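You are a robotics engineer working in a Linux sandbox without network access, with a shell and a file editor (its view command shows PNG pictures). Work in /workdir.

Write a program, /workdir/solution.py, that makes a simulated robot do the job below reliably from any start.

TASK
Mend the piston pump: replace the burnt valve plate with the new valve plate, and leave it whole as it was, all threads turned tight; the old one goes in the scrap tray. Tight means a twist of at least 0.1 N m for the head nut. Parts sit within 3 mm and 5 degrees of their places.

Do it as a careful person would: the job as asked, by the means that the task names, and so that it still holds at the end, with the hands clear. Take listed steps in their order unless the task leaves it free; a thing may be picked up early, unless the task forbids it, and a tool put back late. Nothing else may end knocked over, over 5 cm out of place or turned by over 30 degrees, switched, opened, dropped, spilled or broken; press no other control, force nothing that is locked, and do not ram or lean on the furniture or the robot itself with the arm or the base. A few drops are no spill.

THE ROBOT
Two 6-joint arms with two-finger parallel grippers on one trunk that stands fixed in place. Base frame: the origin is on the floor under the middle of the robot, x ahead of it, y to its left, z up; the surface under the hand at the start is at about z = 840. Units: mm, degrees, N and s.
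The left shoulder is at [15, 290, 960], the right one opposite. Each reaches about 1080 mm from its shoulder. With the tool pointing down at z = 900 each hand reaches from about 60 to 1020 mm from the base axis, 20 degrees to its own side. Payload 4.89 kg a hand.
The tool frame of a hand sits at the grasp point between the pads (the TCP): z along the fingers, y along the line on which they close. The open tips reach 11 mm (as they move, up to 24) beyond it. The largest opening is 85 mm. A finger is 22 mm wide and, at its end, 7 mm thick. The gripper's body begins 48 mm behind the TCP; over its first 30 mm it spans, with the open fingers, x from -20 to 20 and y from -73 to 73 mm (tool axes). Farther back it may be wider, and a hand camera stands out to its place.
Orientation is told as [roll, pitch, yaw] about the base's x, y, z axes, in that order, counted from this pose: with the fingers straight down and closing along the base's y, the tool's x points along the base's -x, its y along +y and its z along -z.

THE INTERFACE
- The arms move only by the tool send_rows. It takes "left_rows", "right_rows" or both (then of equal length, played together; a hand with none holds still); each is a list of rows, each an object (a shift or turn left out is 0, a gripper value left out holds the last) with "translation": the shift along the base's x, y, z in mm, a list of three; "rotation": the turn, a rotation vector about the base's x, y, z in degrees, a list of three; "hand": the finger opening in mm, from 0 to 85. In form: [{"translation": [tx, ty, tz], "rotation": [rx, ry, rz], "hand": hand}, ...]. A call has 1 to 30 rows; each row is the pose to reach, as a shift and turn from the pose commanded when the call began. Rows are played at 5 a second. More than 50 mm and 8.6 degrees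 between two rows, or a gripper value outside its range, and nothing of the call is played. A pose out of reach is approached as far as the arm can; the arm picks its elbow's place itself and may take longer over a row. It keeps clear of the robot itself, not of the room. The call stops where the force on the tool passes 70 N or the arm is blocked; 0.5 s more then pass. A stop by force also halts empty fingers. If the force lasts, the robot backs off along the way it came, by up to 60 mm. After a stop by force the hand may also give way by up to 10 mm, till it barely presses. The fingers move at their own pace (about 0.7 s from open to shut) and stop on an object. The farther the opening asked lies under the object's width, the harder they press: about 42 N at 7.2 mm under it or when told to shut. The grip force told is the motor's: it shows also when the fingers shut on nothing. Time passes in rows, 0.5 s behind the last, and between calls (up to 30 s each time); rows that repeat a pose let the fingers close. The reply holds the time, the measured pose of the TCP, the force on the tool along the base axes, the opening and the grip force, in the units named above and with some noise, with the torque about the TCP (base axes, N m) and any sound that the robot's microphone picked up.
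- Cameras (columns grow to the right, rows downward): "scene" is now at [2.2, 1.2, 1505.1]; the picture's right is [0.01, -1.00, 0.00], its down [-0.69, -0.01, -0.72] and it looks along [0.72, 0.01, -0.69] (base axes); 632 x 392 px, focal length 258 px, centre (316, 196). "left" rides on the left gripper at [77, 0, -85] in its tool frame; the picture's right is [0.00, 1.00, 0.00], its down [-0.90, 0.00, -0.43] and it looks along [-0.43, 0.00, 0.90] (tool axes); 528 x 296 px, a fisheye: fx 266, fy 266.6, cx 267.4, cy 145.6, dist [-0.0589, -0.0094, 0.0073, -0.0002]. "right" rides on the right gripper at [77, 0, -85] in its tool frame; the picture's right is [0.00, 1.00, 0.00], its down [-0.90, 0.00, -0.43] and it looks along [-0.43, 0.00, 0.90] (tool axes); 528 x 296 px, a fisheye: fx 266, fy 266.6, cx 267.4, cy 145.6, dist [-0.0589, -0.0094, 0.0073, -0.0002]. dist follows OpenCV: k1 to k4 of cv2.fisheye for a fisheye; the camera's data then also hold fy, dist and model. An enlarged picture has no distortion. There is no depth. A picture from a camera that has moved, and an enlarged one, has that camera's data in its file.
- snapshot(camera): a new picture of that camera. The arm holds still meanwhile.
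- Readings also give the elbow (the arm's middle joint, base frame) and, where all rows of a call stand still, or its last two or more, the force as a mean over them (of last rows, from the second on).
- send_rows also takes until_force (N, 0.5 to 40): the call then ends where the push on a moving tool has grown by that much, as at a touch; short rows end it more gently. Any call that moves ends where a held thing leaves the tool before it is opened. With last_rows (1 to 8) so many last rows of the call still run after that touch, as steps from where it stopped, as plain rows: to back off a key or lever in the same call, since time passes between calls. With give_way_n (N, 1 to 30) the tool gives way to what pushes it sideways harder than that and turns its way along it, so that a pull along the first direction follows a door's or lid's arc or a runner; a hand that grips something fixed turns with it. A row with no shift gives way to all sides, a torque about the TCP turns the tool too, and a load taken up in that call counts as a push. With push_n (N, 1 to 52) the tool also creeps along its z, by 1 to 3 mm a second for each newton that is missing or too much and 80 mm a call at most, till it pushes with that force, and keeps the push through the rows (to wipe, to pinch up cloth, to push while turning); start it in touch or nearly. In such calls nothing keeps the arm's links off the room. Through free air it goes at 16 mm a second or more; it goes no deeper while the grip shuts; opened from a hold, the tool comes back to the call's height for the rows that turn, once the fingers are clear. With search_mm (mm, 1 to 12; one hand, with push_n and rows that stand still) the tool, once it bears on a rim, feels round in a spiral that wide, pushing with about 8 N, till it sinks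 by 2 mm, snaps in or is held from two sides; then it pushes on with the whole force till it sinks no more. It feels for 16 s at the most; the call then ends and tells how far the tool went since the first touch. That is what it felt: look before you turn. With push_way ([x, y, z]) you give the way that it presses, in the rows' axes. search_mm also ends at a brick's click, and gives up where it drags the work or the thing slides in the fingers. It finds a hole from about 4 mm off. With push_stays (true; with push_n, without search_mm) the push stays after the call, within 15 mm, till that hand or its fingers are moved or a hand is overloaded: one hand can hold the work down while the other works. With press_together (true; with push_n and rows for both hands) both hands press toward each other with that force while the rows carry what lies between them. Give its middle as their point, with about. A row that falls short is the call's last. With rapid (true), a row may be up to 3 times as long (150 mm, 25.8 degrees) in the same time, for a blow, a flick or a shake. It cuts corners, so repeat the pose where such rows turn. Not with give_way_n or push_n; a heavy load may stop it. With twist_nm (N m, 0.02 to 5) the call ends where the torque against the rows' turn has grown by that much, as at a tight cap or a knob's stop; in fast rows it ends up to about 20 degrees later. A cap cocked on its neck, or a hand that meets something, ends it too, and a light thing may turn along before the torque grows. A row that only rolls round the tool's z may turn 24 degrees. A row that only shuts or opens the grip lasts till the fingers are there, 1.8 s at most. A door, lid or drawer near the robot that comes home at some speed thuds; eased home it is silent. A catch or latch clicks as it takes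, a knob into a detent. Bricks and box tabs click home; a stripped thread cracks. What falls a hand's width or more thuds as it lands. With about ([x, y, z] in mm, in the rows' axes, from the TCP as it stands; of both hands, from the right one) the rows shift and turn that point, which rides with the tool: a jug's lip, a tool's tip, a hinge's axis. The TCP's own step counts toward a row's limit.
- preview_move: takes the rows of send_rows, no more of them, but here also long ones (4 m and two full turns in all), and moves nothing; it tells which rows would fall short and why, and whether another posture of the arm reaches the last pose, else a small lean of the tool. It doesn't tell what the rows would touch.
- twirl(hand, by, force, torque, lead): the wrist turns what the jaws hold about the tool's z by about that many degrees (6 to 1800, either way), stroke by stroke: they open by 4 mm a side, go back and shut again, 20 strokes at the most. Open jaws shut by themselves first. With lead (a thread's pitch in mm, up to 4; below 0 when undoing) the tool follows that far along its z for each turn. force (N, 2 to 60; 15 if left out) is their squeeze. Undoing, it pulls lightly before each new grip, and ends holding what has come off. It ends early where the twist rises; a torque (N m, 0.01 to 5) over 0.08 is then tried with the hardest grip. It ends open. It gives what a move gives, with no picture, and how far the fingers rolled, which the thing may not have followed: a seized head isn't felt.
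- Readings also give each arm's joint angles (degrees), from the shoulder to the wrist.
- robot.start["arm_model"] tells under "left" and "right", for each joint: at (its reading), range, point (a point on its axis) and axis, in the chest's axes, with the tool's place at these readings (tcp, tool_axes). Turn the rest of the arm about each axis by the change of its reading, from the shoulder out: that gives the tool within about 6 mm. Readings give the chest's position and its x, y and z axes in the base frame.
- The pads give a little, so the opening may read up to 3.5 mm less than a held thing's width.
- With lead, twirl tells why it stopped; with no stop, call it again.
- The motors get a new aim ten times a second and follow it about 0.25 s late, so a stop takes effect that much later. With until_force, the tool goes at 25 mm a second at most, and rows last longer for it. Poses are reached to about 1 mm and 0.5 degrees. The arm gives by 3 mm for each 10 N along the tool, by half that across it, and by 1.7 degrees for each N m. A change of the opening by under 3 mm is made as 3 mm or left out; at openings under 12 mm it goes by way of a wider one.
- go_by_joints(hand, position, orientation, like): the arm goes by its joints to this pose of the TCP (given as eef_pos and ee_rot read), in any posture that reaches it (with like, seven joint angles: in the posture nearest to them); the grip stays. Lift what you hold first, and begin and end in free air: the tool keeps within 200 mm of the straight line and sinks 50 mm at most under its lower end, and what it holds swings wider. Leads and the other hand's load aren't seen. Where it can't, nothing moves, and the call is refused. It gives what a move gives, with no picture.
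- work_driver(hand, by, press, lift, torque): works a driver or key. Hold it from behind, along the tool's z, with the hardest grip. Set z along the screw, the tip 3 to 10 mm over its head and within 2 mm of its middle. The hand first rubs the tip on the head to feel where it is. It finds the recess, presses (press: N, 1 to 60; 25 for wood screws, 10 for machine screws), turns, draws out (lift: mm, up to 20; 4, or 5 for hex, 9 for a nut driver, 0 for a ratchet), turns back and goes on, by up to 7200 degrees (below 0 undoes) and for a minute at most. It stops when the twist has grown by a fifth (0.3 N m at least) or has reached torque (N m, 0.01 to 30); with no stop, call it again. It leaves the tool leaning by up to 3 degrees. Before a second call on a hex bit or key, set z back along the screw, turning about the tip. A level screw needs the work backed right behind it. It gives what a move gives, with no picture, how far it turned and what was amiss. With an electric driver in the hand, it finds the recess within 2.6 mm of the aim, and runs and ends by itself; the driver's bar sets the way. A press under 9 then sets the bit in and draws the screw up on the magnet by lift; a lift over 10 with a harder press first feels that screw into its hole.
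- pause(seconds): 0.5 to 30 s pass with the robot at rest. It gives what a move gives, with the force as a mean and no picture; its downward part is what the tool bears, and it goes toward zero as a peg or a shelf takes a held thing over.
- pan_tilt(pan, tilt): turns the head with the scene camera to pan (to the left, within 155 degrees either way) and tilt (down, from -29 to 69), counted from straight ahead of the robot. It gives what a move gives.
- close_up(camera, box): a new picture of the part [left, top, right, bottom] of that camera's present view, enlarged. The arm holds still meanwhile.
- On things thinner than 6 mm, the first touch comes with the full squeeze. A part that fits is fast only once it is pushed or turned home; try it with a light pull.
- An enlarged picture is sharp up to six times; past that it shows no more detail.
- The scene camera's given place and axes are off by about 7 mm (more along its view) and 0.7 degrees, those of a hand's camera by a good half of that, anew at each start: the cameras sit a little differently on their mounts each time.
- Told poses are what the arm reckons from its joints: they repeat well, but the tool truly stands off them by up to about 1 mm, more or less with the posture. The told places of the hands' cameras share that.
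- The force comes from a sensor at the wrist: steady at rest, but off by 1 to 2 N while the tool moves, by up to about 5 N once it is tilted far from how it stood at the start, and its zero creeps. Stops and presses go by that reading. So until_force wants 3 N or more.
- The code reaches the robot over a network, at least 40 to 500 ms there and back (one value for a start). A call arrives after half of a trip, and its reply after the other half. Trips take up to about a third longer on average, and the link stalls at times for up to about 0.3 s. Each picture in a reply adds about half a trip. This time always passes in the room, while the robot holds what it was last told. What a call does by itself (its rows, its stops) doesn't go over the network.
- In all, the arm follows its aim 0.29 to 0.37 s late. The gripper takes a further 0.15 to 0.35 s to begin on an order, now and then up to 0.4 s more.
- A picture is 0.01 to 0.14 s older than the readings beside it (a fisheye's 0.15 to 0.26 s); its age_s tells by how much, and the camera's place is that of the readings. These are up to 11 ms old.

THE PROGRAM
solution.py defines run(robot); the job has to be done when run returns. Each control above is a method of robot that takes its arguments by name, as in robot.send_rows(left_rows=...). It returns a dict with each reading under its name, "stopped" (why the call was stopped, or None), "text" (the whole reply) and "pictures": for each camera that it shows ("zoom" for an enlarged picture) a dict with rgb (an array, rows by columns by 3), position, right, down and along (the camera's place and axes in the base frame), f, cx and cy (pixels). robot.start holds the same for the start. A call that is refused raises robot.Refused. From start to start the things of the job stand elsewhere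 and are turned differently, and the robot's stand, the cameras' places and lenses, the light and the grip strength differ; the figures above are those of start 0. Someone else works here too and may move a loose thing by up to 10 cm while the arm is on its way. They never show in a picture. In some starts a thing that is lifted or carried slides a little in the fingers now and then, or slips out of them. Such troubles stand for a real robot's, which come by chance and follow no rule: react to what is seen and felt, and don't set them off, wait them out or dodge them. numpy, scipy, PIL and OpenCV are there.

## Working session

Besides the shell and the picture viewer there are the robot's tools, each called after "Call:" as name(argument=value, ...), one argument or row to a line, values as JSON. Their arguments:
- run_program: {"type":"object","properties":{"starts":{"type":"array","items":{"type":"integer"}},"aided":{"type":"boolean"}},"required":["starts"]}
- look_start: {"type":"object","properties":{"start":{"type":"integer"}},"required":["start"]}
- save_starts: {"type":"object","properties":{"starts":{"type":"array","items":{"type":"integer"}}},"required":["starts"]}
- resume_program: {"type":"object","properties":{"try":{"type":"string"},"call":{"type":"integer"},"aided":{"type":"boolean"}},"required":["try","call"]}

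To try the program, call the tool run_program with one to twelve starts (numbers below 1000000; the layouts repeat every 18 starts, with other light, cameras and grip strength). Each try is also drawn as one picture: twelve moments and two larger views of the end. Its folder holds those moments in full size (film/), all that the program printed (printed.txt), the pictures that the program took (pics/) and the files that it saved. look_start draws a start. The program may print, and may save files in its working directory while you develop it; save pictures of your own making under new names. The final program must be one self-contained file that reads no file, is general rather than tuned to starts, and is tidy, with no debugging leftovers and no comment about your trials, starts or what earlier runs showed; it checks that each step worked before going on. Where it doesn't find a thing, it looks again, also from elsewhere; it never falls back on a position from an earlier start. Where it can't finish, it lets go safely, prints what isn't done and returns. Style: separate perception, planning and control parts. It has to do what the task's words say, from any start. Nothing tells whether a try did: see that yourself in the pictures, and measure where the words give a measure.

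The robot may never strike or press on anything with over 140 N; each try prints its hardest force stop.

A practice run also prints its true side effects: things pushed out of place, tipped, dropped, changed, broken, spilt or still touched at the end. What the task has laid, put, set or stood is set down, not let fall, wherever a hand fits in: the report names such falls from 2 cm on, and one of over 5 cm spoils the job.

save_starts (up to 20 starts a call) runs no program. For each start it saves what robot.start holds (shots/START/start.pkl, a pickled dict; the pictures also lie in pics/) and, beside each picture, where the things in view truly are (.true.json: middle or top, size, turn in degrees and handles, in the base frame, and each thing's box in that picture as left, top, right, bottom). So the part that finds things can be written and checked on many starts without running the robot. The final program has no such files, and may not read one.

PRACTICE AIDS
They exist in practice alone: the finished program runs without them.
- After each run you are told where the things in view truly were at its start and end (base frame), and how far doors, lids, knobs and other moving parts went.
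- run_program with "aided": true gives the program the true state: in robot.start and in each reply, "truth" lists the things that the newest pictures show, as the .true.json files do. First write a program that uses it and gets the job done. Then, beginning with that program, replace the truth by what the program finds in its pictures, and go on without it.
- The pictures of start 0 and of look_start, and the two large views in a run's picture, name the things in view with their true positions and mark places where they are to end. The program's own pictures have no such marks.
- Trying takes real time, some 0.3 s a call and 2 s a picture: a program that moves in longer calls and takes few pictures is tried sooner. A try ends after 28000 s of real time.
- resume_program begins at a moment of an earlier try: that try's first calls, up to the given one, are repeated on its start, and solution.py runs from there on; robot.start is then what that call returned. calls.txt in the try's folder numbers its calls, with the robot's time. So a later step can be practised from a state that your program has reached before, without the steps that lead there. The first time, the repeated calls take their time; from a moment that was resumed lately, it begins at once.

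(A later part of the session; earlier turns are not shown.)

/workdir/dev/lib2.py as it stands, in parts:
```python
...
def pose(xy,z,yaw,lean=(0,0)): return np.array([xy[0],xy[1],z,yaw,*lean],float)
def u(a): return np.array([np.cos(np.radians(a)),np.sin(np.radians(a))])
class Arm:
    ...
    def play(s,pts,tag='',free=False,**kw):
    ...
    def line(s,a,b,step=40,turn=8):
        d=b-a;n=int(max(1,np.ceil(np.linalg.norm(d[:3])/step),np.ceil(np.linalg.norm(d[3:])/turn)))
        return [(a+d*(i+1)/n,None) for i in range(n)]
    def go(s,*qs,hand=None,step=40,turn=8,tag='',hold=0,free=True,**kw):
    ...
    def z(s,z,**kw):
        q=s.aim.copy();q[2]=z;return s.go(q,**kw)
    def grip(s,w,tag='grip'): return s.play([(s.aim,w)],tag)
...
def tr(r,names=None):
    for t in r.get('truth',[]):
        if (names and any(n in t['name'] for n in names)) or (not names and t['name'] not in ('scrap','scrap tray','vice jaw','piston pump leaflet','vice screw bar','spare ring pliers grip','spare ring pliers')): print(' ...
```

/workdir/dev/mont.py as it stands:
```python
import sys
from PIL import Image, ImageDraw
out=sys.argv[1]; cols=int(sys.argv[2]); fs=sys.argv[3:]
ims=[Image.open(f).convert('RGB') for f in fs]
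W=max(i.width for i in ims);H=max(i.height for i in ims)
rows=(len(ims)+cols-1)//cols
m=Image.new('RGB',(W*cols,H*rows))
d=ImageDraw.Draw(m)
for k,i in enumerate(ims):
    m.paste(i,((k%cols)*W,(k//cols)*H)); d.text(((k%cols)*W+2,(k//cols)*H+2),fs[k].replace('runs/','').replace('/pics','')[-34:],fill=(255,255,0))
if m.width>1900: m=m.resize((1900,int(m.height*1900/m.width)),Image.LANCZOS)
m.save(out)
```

View /workdir/pics/a.png

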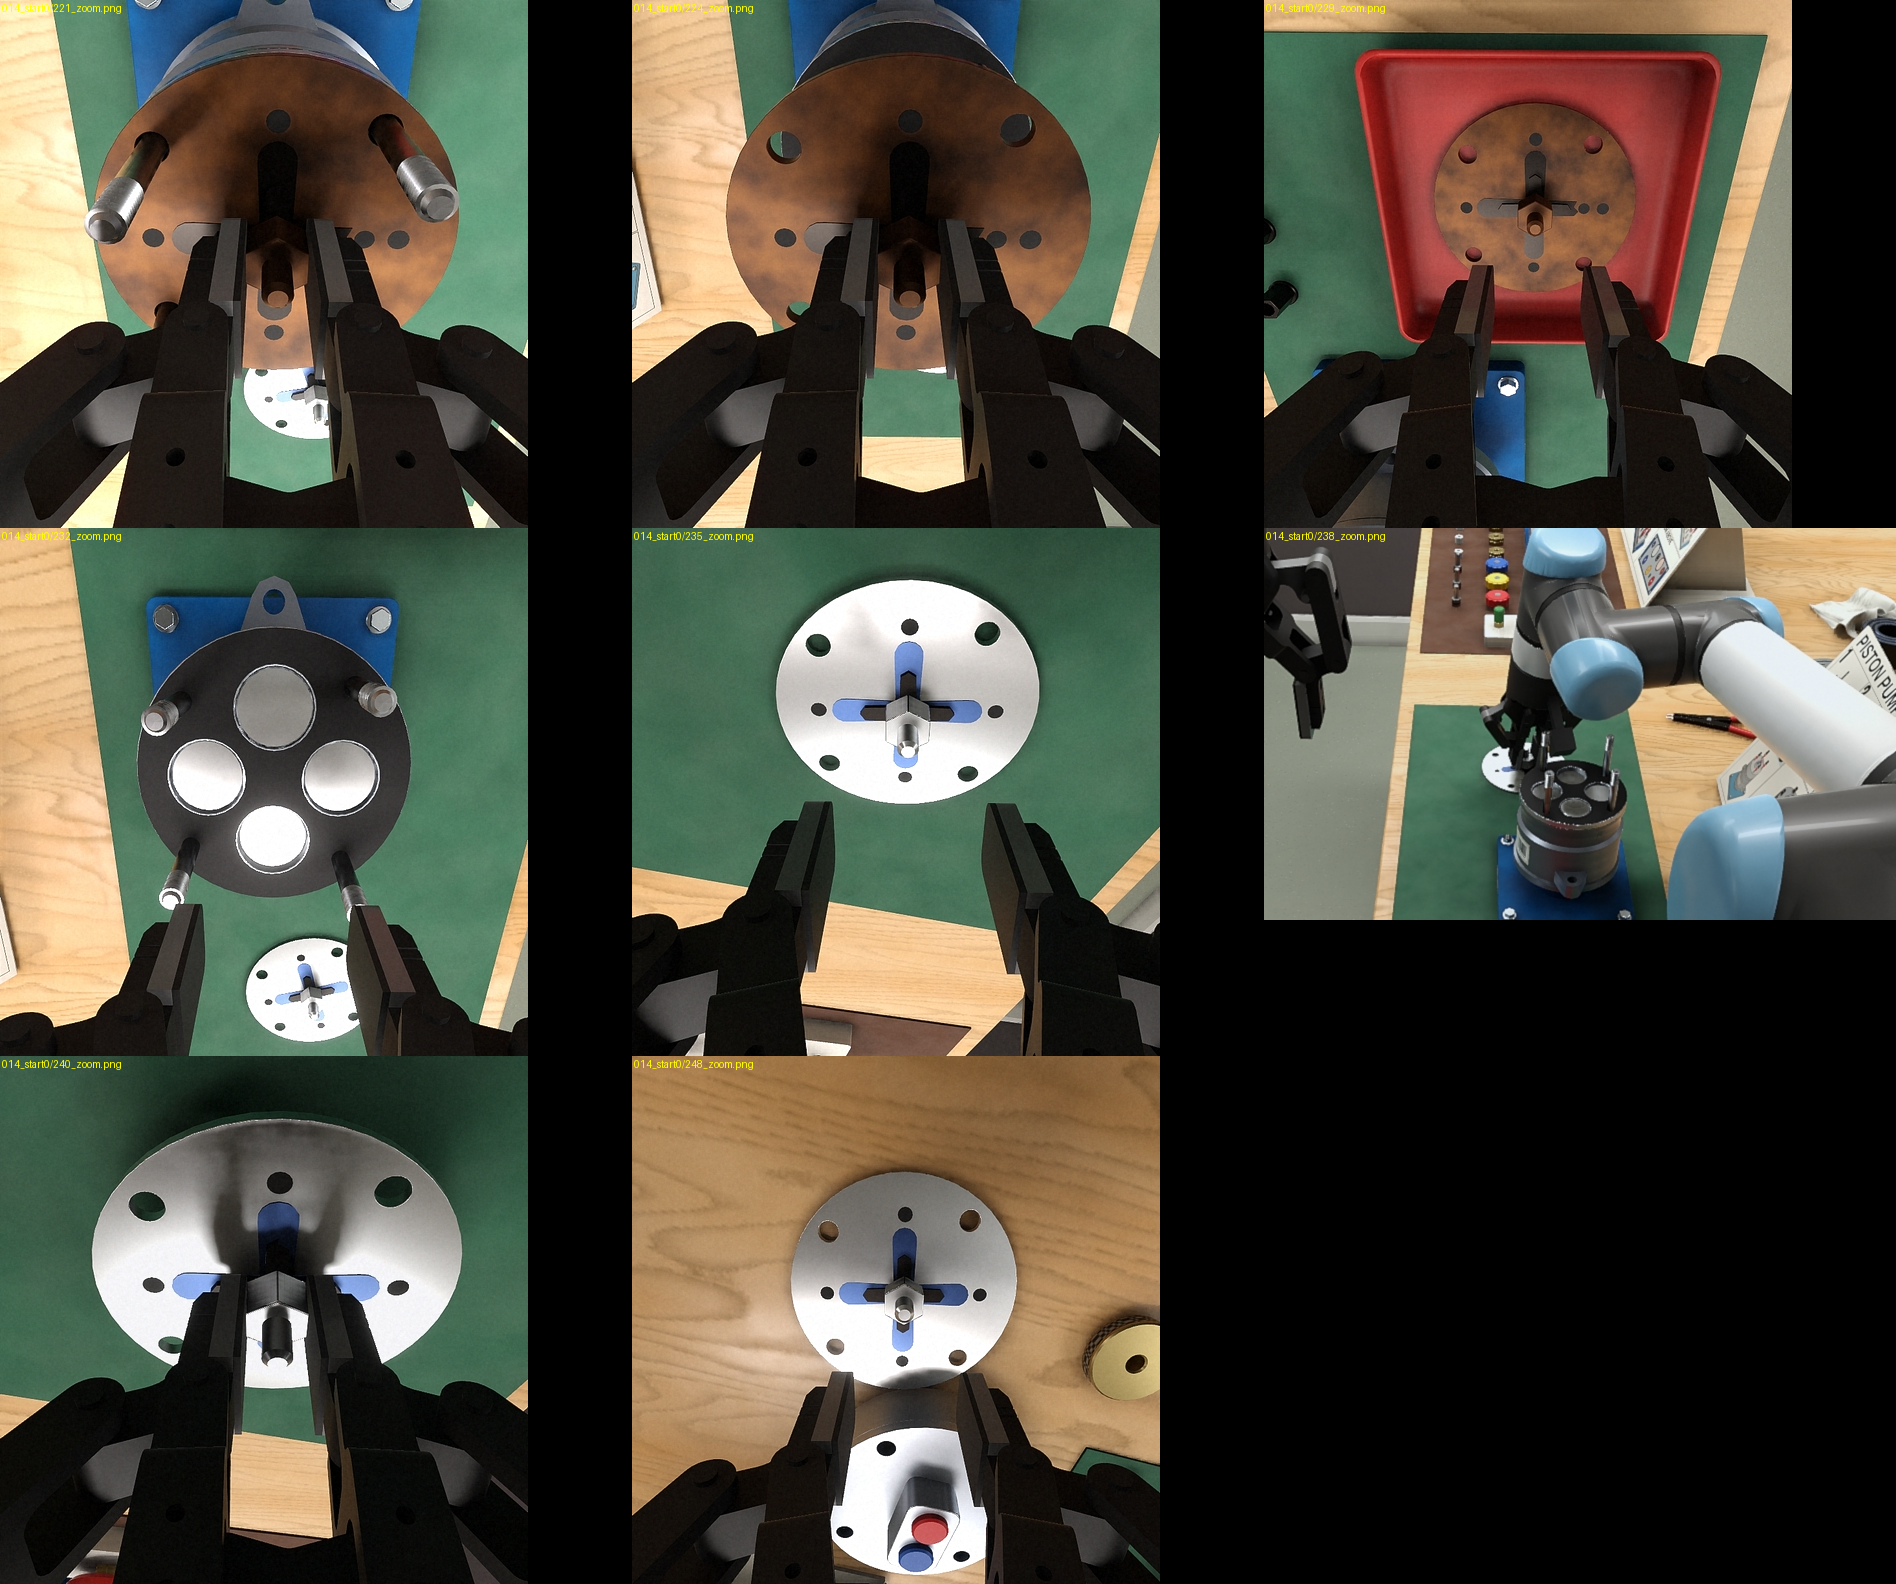

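```bash
cd /workdir; tail -1 runs/014*/calls.txt; cat dev/lib2.py > solution.py; cat >> solution.py <<'EOF'
def run(robot):
    a=Arm(robot,'right')
    C=np.array([724.95,-99.8])
    S=(400,-340)
    a.go(pose(S,900,16),hand=28)
    a.z(873,step=10)
    a.grip(0)
    a.z(1060)
    a.go(pose(C,1060,0));a.z(1053)
    tr(robot.close_up(camera='right',box=[150,60,385,295]),['valve'])
    a.z(995,until_force=6,step=3,tag='mount')
    tr(robot.close_up(camera='right',box=[150,60,385,295]),['valve'])
    a.grip(28)
    a.z(1060)
    B=(400,-220)
    a.go(pose(B,1060,0),pose(B,880,0),hand=56)
    a.z(864,step=5)
    a.grip(0)
    a.z(1060)
    a.go(pose(C,1060,0));a.z(1030)
    a.z(1003,until_force=4,step=2,tag='baffle')
    tr(robot.close_up(camera='right',box=[150,60,385,295]),['oil'])
    a.grip(54)
    a.z(1060)
    H=(500.5,-300.6)
    a.go(pose(H,1060,0),pose(H,930,0),hand=42)
    a.z(901.5,step=10)
    a.grip(0)
    a.z(1090)
    a.go(pose(C,1090,90));a.z(1082)
    a.z(1025,until_force=8,step=3,tag='head')
    tr(robot.close_up(camera='right',box=[150,60,385,295]),['pad'])
    a.grip(42)
    a.z(1075)
    P=(560,-180)
    N=C+44*u(310)
    a.go(pose(P,1075,30),pose(P,895,30),hand=26)
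    a.z(871.5,step=10)
    a.grip(0)
    a.z(1075)
    a.go(pose(N,1075,170));a.z(1052)
    a.z(1035,until_force=4,step=1.5,tag='nut')
    tr(robot.close_up(camera='right',box=[190,120,350,280]),['nut'])
    a.go(a.aim)
EOF
```

```text
204 548.1 s send_rows
```

Call:
resume_program(
  try="014_start0",
  call=204,
  aided=true,
)

```text
start 0: the program ran to its end; ended at 630 s after 40 calls; force stops 0; side effects: ve nut is still touched; picture: runs/015_start0/film.png
truly, at the start (base frame, mm): valve plate middle [935.0, -65.0, 857.0], turned -164.0 degrees; pad head middle [725.0, -100.0, 1000.0], turned 180.0 degrees; head nut middle [697.0, -134.0, 1015.0], turned -180.0 degrees; head nut middle [753.0, -134.0, 1015.0], turned -180.0 degrees; head nut middle [691.0, -72.0, 1015.0], turned -180.0 degrees; scrap top [542.0, -25.0, 846.0], turned 180.0 degrees; scrap tray middle [542.0, -25.0, 856.0], turned 180.0 degrees; vice jaw middle [260.0, -90.0, 910.0], slid to 0.0 (shut 0.0, open 80.0); piston pump leaflet middle [760.0, -375.0, 947.0], turned 178.0 degrees
truly, at the end (base frame, mm): valve plate middle [725.0, -100.0, 983.0], turned 180.0 degrees; oil baffle middle [725.0, -100.0, 992.0], turned -180.0 degrees; pad head middle [726.0, -100.0, 1000.0], turned 180.0 degrees; head nut middle [602.0, -178.0, 851.0], turned -90.0 degrees; head nut middle [753.0, -134.0, 1022.0], turned 50.0 degrees; head nut middle [520.0, -180.0, 851.0], turned -90.0 degrees; head nut middle [481.0, -180.0, 851.0], turned -90.0 degrees; burnt valve plate middle [542.0, -25.0, 861.0], turned 180.0 degrees; scrap top [542.0, -25.0, 846.0], turned 180.0 degrees; piston pump leaflet middle [760.0, -375.0, 947.0], turned 178.0 degrees; scrap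 tray middle [542.0, -25.0, 856.0], turned 180.0 degrees; spare ring pliers grip middle [1021.0, -358.0, 845.0], turned to -0.0 degrees (shut 0.0, open 9.0); spare ring pliers middle [1057.0, -351.0, 845.0], turned 78.0 degrees; vice jaw middle [260.0, -90.0, 910.0], slid to 0.0 (shut 0.0, open 80.0)
truly, parts that move: vice jaw slides from 0 (shut) to 80 (open) mm: 0 at the start, 0 to 0 on the way, 0 at the end; spare ring pliers grip turns from 0 (shut) to 9 (open) degrees: -0 at the start, -0 to -0 on the way, -0 at the end; vice screw bar turns from 0 (shut) to 200 (open) degrees: 0 at the start, 0 to 0 on the way, 0 at the end
]
grip 587.1  [725.3, -99.7, 1011.7, 0.3, 0.1, 0.3] F [-0.3, 0.7, 0.4] T [-0.09, -0.06, 0.0] w 54.1 0.1 
 588.6  [725.1, -100.0, 1060.1, 0.3, 0.1, 0.2] F [-0.4, 0.6, -0.4] T [-0.09, -0.06, 0.0] w 54.1 0.0 
 591.9  [501.0, -300.5, 930.0, 0.0, 0.1, -0.2] F [-0.5, 0.1, 0.2] T [-0.02, -0.08, 0.01] w 42.2 0.1 
 593.5  [500.8, -300.4, 900.9, 0.0, 0.1, -0.2] F [-0.3, 0.6, 0.5] T [-0.09, -0.04, 0.01] w 42.2 0.1 
grip 595.9  [500.6, -300.4, 900.9, 0.0, 0.1, -0.2] F [-0.6, 0.2, 0.5] T [0.23, 0.02, 0.06] w 25.8 42.1 
 597.8  [500.0, -300.9, 1089.9, 0.0, 0.1, -0.2] F [-0.1, 0.4, -5.7] T [-0.06, -0.02, -0.02] w 25.8 41.7 
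 601.3  [725.1, -99.3, 1089.8, 90.0, -0.2, 0.0] F [-0.3, 0.7, -5.7] T [-0.1, -0.06, 0.0] w 25.8 41.7 
 602.5  [725.5, -99.7, 1081.5, 89.9, -0.2, 0.1] F [0.3, 1.0, -5.5] T [-0.15, 0.03, 0.0] w 25.8 42.2 
head 607.1 stopped in row 19 (right hand): TOUCH [725.7, -99.7, 1033.5, 90.0, 0.1, -0.0] F [-1.3, 0.6, -3.9] T [-0.11, -0.12, 0.07] w 25.8 41.6 
      ['pad head', [726.0, -100.0, 1000.0], [106.0, 106.0, 56.0], 180.0, 0, [972.0, 1028.0]]
grip 609.3  [725.7, -99.8, 1033.5, 90.0, 0.1, -0.0] F [-0.4, 0.4, 0.1] T [-0.05, -0.06, 0.0] w 42.5 0.0 
 610.7  [725.2, -99.7, 1075.0, 90.0, 0.1, -0.0] F [-0.4, 0.3, -0.7] T [-0.04, -0.06, -0.02] w 42.5 0.0 
 614.2  [559.0, -179.7, 894.9, 29.9, -0.2, 0.1] F [-0.1, 0.4, 0.4] T [-0.05, -0.02, -0.01] w 26.5 0.0 
 615.7  [560.2, -179.5, 871.8, 29.9, -0.2, 0.1] F [0.2, 0.7, -0.2] T [-0.09, 0.02, 0.0] w 26.5 0.1 
grip 617.2  [560.2, -179.5, 871.8, 29.9, -0.2, 0.1] F [0.2, 0.7, 0.0] T [-0.1, 0.01, -0.01] w 12.9 41.7 
 619.4  [559.3, -179.9, 1075.2, 29.9, -0.2, 0.1] F [-0.3, 0.4, -0.6] T [-0.04, -0.06, -0.02] w 12.9 41.8 
 623.9  [753.7, -133.6, 1074.7, 170.0, -0.1, 0.2] F [-0.2, 0.6, 0.0] T [-0.09, -0.03, 0.01] w 12.9 41.6 
 625.0  [753.6, -133.6, 1052.5, 169.9, 0.0, 0.2] F [-0.1, 0.6, 0.1] T [-0.08, -0.02, -0.01] w 12.9 41.7 
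nut 627.9 stopped in row 11 (right hand): TOUCH [753.6, -133.6, 1041.5, 169.9, -0.1, 0.2] F [-0.2, 0.4, 0.8] T [-0.05, -0.01, -0.02] w 12.9 41.9 
      ['head nut', [602.0, -178.0, 851.0], [17.0, 17.0, 18.0], -90.0, 0, [842.0, 860.0]]
      ['head nut', [753.0, -134.0, 1022.0], [17.0, 17.0, 18.0], 50.0, 0, [1013.0, 1031.0]]
      ['head nut', [520.0, -180.0, 851.0], [17.0, 17.0, 18.0], -90.0, 0, [842.0, 860.0]]
      ['head nut', [481.0, -180.0, 851.0], [17.0, 17.0, 18.0], -90.0, 0, [842.0, 860.0]]
 629.5  [753.6, -133.6, 1041.6, 169.9, -0.1, 0.2] F [0.0, 0.3, 0.0] T [-0.03, -0.02, -0.02] w 12.9 42.1
```

```bash
cd /workdir; head -22 runs/015*/printed.txt; python3 dev/mont.py pics/a.png 3 runs/015*/pics/*zoom.png
```

```text
 549.9  [400.5, -340.4, 900.6, 16.1, 0.0, 0.0] F [-0.2, 0.9, 0.5] T [-0.12, -0.03, 0.01] w 28.6 0.1 
 551.5  [400.1, -340.3, 873.0, 16.1, 0.1, 0.0] F [-0.2, 0.6, 0.7] T [-0.08, -0.04, 0.0] w 28.6 0.0 
grip 553.2  [400.1, -340.4, 872.9, 15.6, 0.0, 0.0] F [-0.3, 0.9, 0.8] T [-0.18, -0.05, -0.02] w 16.7 41.7 
 555.2  [399.5, -340.2, 1059.8, 15.6, 0.1, 0.0] F [-0.3, 1.0, -3.0] T [-0.14, -0.04, -0.01] w 16.7 42.1 
 558.3  [725.5, -100.4, 1059.3, -0.2, -0.2, -0.1] F [0.3, 1.1, -2.7] T [-0.15, 0.03, 0.0] w 16.7 41.9 
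 559.5  [725.6, -100.8, 1053.2, -0.2, -0.2, -0.1] F [-0.6, 0.8, -2.7] T [-0.12, -0.08, 0.0] w 16.7 41.5 
      ['valve plate', [726.0, -101.0, 1035.0], [106.0, 106.0, 31.0], -180.0, 0, [1020.0, 1051.0]]
      ['burnt valve plate', [542.0, -25.0, 861.0], [106.0, 106.0, 31.0], 180.0, 0, [846.0, 877.0]]
mount 564.8 stopped in row 20 (right hand): TOUCH [725.6, -100.2, 1001.3, -0.2, -0.1, -0.1] F [-0.9, 0.6, -1.3] T [-0.08, -0.06, 0.07] w 16.7 42.2 
      ['valve plate', [726.0, -100.0, 984.0], [106.0, 106.0, 31.0], 180.0, 0, [968.0, 999.0]]
      ['burnt valve plate', [542.0, -25.0, 861.0], [106.0, 106.0, 31.0], 180.0, 0, [846.0, 877.0]]
grip 566.8  [725.7, -100.2, 1001.4, -0.2, -0.2, -0.1] F [-0.3, 0.5, 0.5] T [-0.07, -0.05, 0.01] w 28.6 0.1 
 568.1  [725.0, -100.3, 1059.5, -0.2, -0.2, -0.1] F [-0.4, 0.6, -0.3] T [-0.08, -0.06, -0.01] w 28.6 0.0 
 571.9  [399.6, -220.2, 880.7, -0.2, -0.2, 0.0] F [-0.5, 0.7, 0.5] T [-0.08, -0.06, 0.01] w 56.4 0.1 
 573.6  [399.6, -220.1, 864.2, -0.2, -0.2, -0.1] F [-0.4, 0.5, 0.4] T [-0.07, -0.06, 0.01] w 56.4 0.1 
grip 576.1  [399.6, -220.0, 864.4, -0.2, -0.2, -0.1] F [-0.5, 0.4, 0.4] T [-0.05, -0.07, 0.02] w 42.2 41.5 
 578.0  [400.2, -220.0, 1059.9, -0.2, -0.2, -0.1] F [-0.3, 0.5, -0.7] T [-0.05, -0.03, 0.0] w 42.2 41.5 
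 580.8  [724.6, -99.9, 1059.4, 0.3, 0.1, 0.3] F [-0.2, 0.5, -0.6] T [-0.07, -0.02, 0.0] w 42.2 41.5 
 581.9  [724.7, -99.7, 1030.4, 0.3, 0.1, 0.3] F [-0.1, 0.6, -0.5] T [-0.07, -0.02, 0.01] w 42.2 41.5 
baffle 585.1 stopped in row 12 (right hand): TOUCH [725.3, -99.7, 1011.7, 0.3, 0.1, 0.2] F [-0.1, 0.5, 1.3] T [-0.07, -0.01, 0.0] w 42.2 42.2 
      ['oil baffle', [725.0, -100.0, 993.0], [44.0, 42.0, 11.0], -180.0, 0, [987.0, 998.0]]
grip 587.1  [725.3, -99.7, 1011.7, 0.3, 0.1, 0.3] F [-0.3, 0.7, 0.4] T [-0.09, -0.06, 0.0] w 54.1 0.1 
```

View /workdir/pics/a.png

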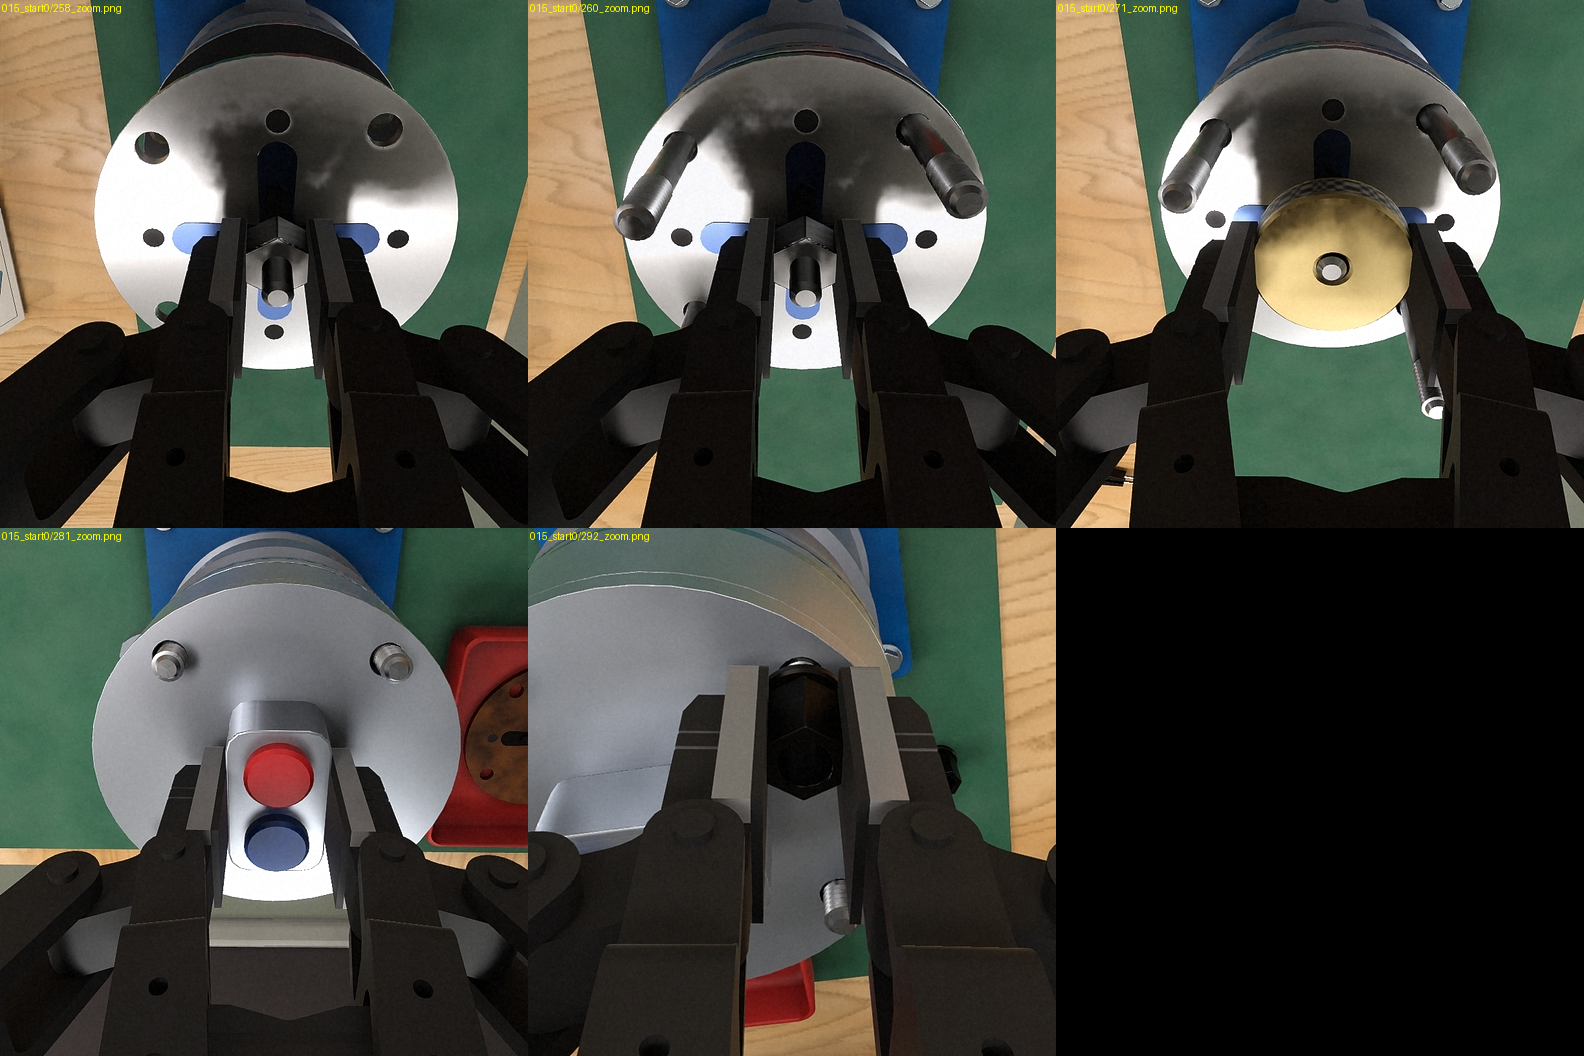

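```bash
cd /workdir; tail -1 runs/015*/calls.txt; cat dev/lib2.py > solution.py; cat >> solution.py <<'EOF'
def run(robot):
    a=Arm(robot,'right')
    C=np.array([724.95,-99.8])
    N=C+44*u(310)
    Z=1042.8
    z=a.aim[2]-1.2
    a.go(pose(N,z,170),free=False)
    for i in range(5):
        a.go(pose(N,z-0.2*(i+1),170-60*(i+1)),turn=23,free=False,tag='start')
    tr(robot.close_up(camera='right',box=[190,120,350,280]),['nut'])
    z=a.aim[2]
    a.z(z+4,free=False,tag='pull')
    a.z(z+1,free=False)
    for k in range(12):
        pts=[(a.aim,19)]+a.line(a.aim,pose(N,Z+0.5,170),turn=23.5)+[(pose(N,Z+0.5,170),0)]
        a.play(pts,'back')
        if k<4:
            r=a.go(pose(N,Z-0.55,-130),turn=23.5,free=False,twist_nm=0.07,tag='on')
        else:
            r=a.go(pose(N,Z-0.55,-130),turn=10.1,free=False,twist_nm=0.07,tag='on')
        if k>2: tr(robot.close_up(camera='right',box=[190,120,350,280]),['nut'])
        if r['stopped']: break
    a.go(a.aim,free=False)
    for i in range(25):
        a.go(a.aim-[0,0,0,2,0,0],free=False,tag='t')
        if a.T[2]>0.45: break
    a.grip(19)
    a.z(1075)
EOF
```

```text
244 629.5 s send_rows
```

Call:
resume_program(
  try="015_start0",
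  call=244,
  aided=true,
)

```text
start 0: the program crashed; ended at 628 s after 3 calls; force stops 4, the hardest at 122 N; side effects: ve nut is still touched; picture: runs/016_start0/film.png
truly, at the start (base frame, mm): valve plate middle [935.0, -65.0, 857.0], turned -164.0 degrees; pad head middle [725.0, -100.0, 1000.0], turned 180.0 degrees; head nut middle [697.0, -134.0, 1015.0], turned -180.0 degrees; head nut middle [753.0, -134.0, 1015.0], turned -180.0 degrees; head nut middle [691.0, -72.0, 1015.0], turned -180.0 degrees; scrap top [542.0, -25.0, 846.0], turned 180.0 degrees; scrap tray middle [542.0, -25.0, 856.0], turned 180.0 degrees; vice jaw middle [260.0, -90.0, 910.0], slid to 0.0 (shut 0.0, open 80.0); piston pump leaflet middle [760.0, -375.0, 947.0], turned 178.0 degrees
truly, at the end (base frame, mm): valve plate middle [725.0, -100.0, 983.0], turned 180.0 degrees; oil baffle middle [725.0, -100.0, 992.0], turned -180.0 degrees; pad head middle [505.0, -285.0, 868.0], turned 91.0 degrees; head nut middle [647.0, -144.0, 851.0], turned -62.0 degrees; head nut middle [637.0, -170.0, 853.0], turned -15.0 degrees; head nut middle [520.0, -180.0, 851.0], turned -90.0 degrees; head nut middle [481.0, -180.0, 851.0], turned -90.0 degrees; burnt valve plate middle [542.0, -25.0, 861.0], turned 180.0 degrees; scrap top [542.0, -25.0, 846.0], turned 180.0 degrees; scrap tray middle [542.0, -25.0, 856.0], turned 180.0 degrees; piston pump leaflet middle [760.0, -375.0, 947.0], turned 178.0 degrees; vice jaw middle [260.0, -90.0, 910.0], slid to 0.0 (shut 0.0, open 80.0)
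truly, parts that move: vice jaw slides from 0 (shut) to 80 (open) mm: 0 at the start, 0 to 0 on the way, 0 at the end; vice screw bar turns from 0 (shut) to 200 (open) degrees: 0 at the start, 0 to 0 on the way, 0 at the end; spare ring pliers grip turns from 0 (shut) to 9 (open) degrees: -0 at the start, -0 to -0 on the way, -0 at the end
 626.1 stopped in row 4 (right hand): the force on the tool passed its limit at 122 N (the readings are from after the stop); the commanded pose is now the measured one [638.4, -169.7, 870.1, 104.4, 4.1, 3.6] F [-5.4, -2.8, 3.2] T [-0.25, -0.03, -0.04] w 12.9 41.9 {'stops so far': '3, the hardest at 122 N'}
start 627.7 stopped in row 3 (right hand): the force on the tool passed its limit at 86 N (the readings are from after the stop); the commanded pose is now the measured one [639.2, -170.4, 871.3, 104.7, 4.4, 3.7] F [-4.0, -2.8, 3.4] T [-0.11, -0.07, -0.05] w 12.9 42.0 {'stops so far': '4, the hardest at 122 N'}
Traceback (most recent call last):
  File "solution.py", line 66, in run
    a.go(pose(N,z-0.2*(i+1),170-60*(i+1)),turn=23,free=False,tag='start')
    ~~~~^^^^^^^^^^^^^^^^^^^^^^^^^^^^^^^^^^^^^^^^^^^^^^^^^^^^^^^^^^^^^^^^^
  File "solution.py", line 46, in go
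    r=s.play(pts[i:i+30],tag,free and not kw,**kw)
  File "solution.py", line 25, in play
    r=s.r.send_rows(**{s.side+'_rows':rows},**kw);s.read(r)
Refused: row 1 steps farther than a row can; nothing moved
```

```bash
cd /workdir; grep -v ", 851.0\]" runs/016*/printed.txt | cut -c1-330
```

```text
 626.1 stopped in row 4 (right hand): the force on the tool passed its limit at 122 N (the readings are from after the stop); the commanded pose is now the measured one [638.4, -169.7, 870.1, 104.4, 4.1, 3.6] F [-5.4, -2.8, 3.2] T [-0.25, -0.03, -0.04] w 12.9 41.9 {'stops so far': '3, the hardest at 122 N'}
start 627.7 stopped in row 3 (right hand): the force on the tool passed its limit at 86 N (the readings are from after the stop); the commanded pose is now the measured one [639.2, -170.4, 871.3, 104.7, 4.4, 3.7] F [-4.0, -2.8, 3.4] T [-0.11, -0.07, -0.05] w 12.9 42.0 {'stops so far': '4, the hardest at 122 N'}
Traceback (most recent call last):
  File "solution.py", line 66, in run
    a.go(pose(N,z-0.2*(i+1),170-60*(i+1)),turn=23,free=False,tag='start')
    ~~~~^^^^^^^^^^^^^^^^^^^^^^^^^^^^^^^^^^^^^^^^^^^^^^^^^^^^^^^^^^^^^^^^^
  File "solution.py", line 46, in go
    r=s.play(pts[i:i+30],tag,free and not kw,**kw)
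  File "solution.py", line 25, in play
    r=s.r.send_rows(**{s.side+'_rows':rows},**kw);s.read(r)
Refused: row 1 steps farther than a row can; nothing moved
```

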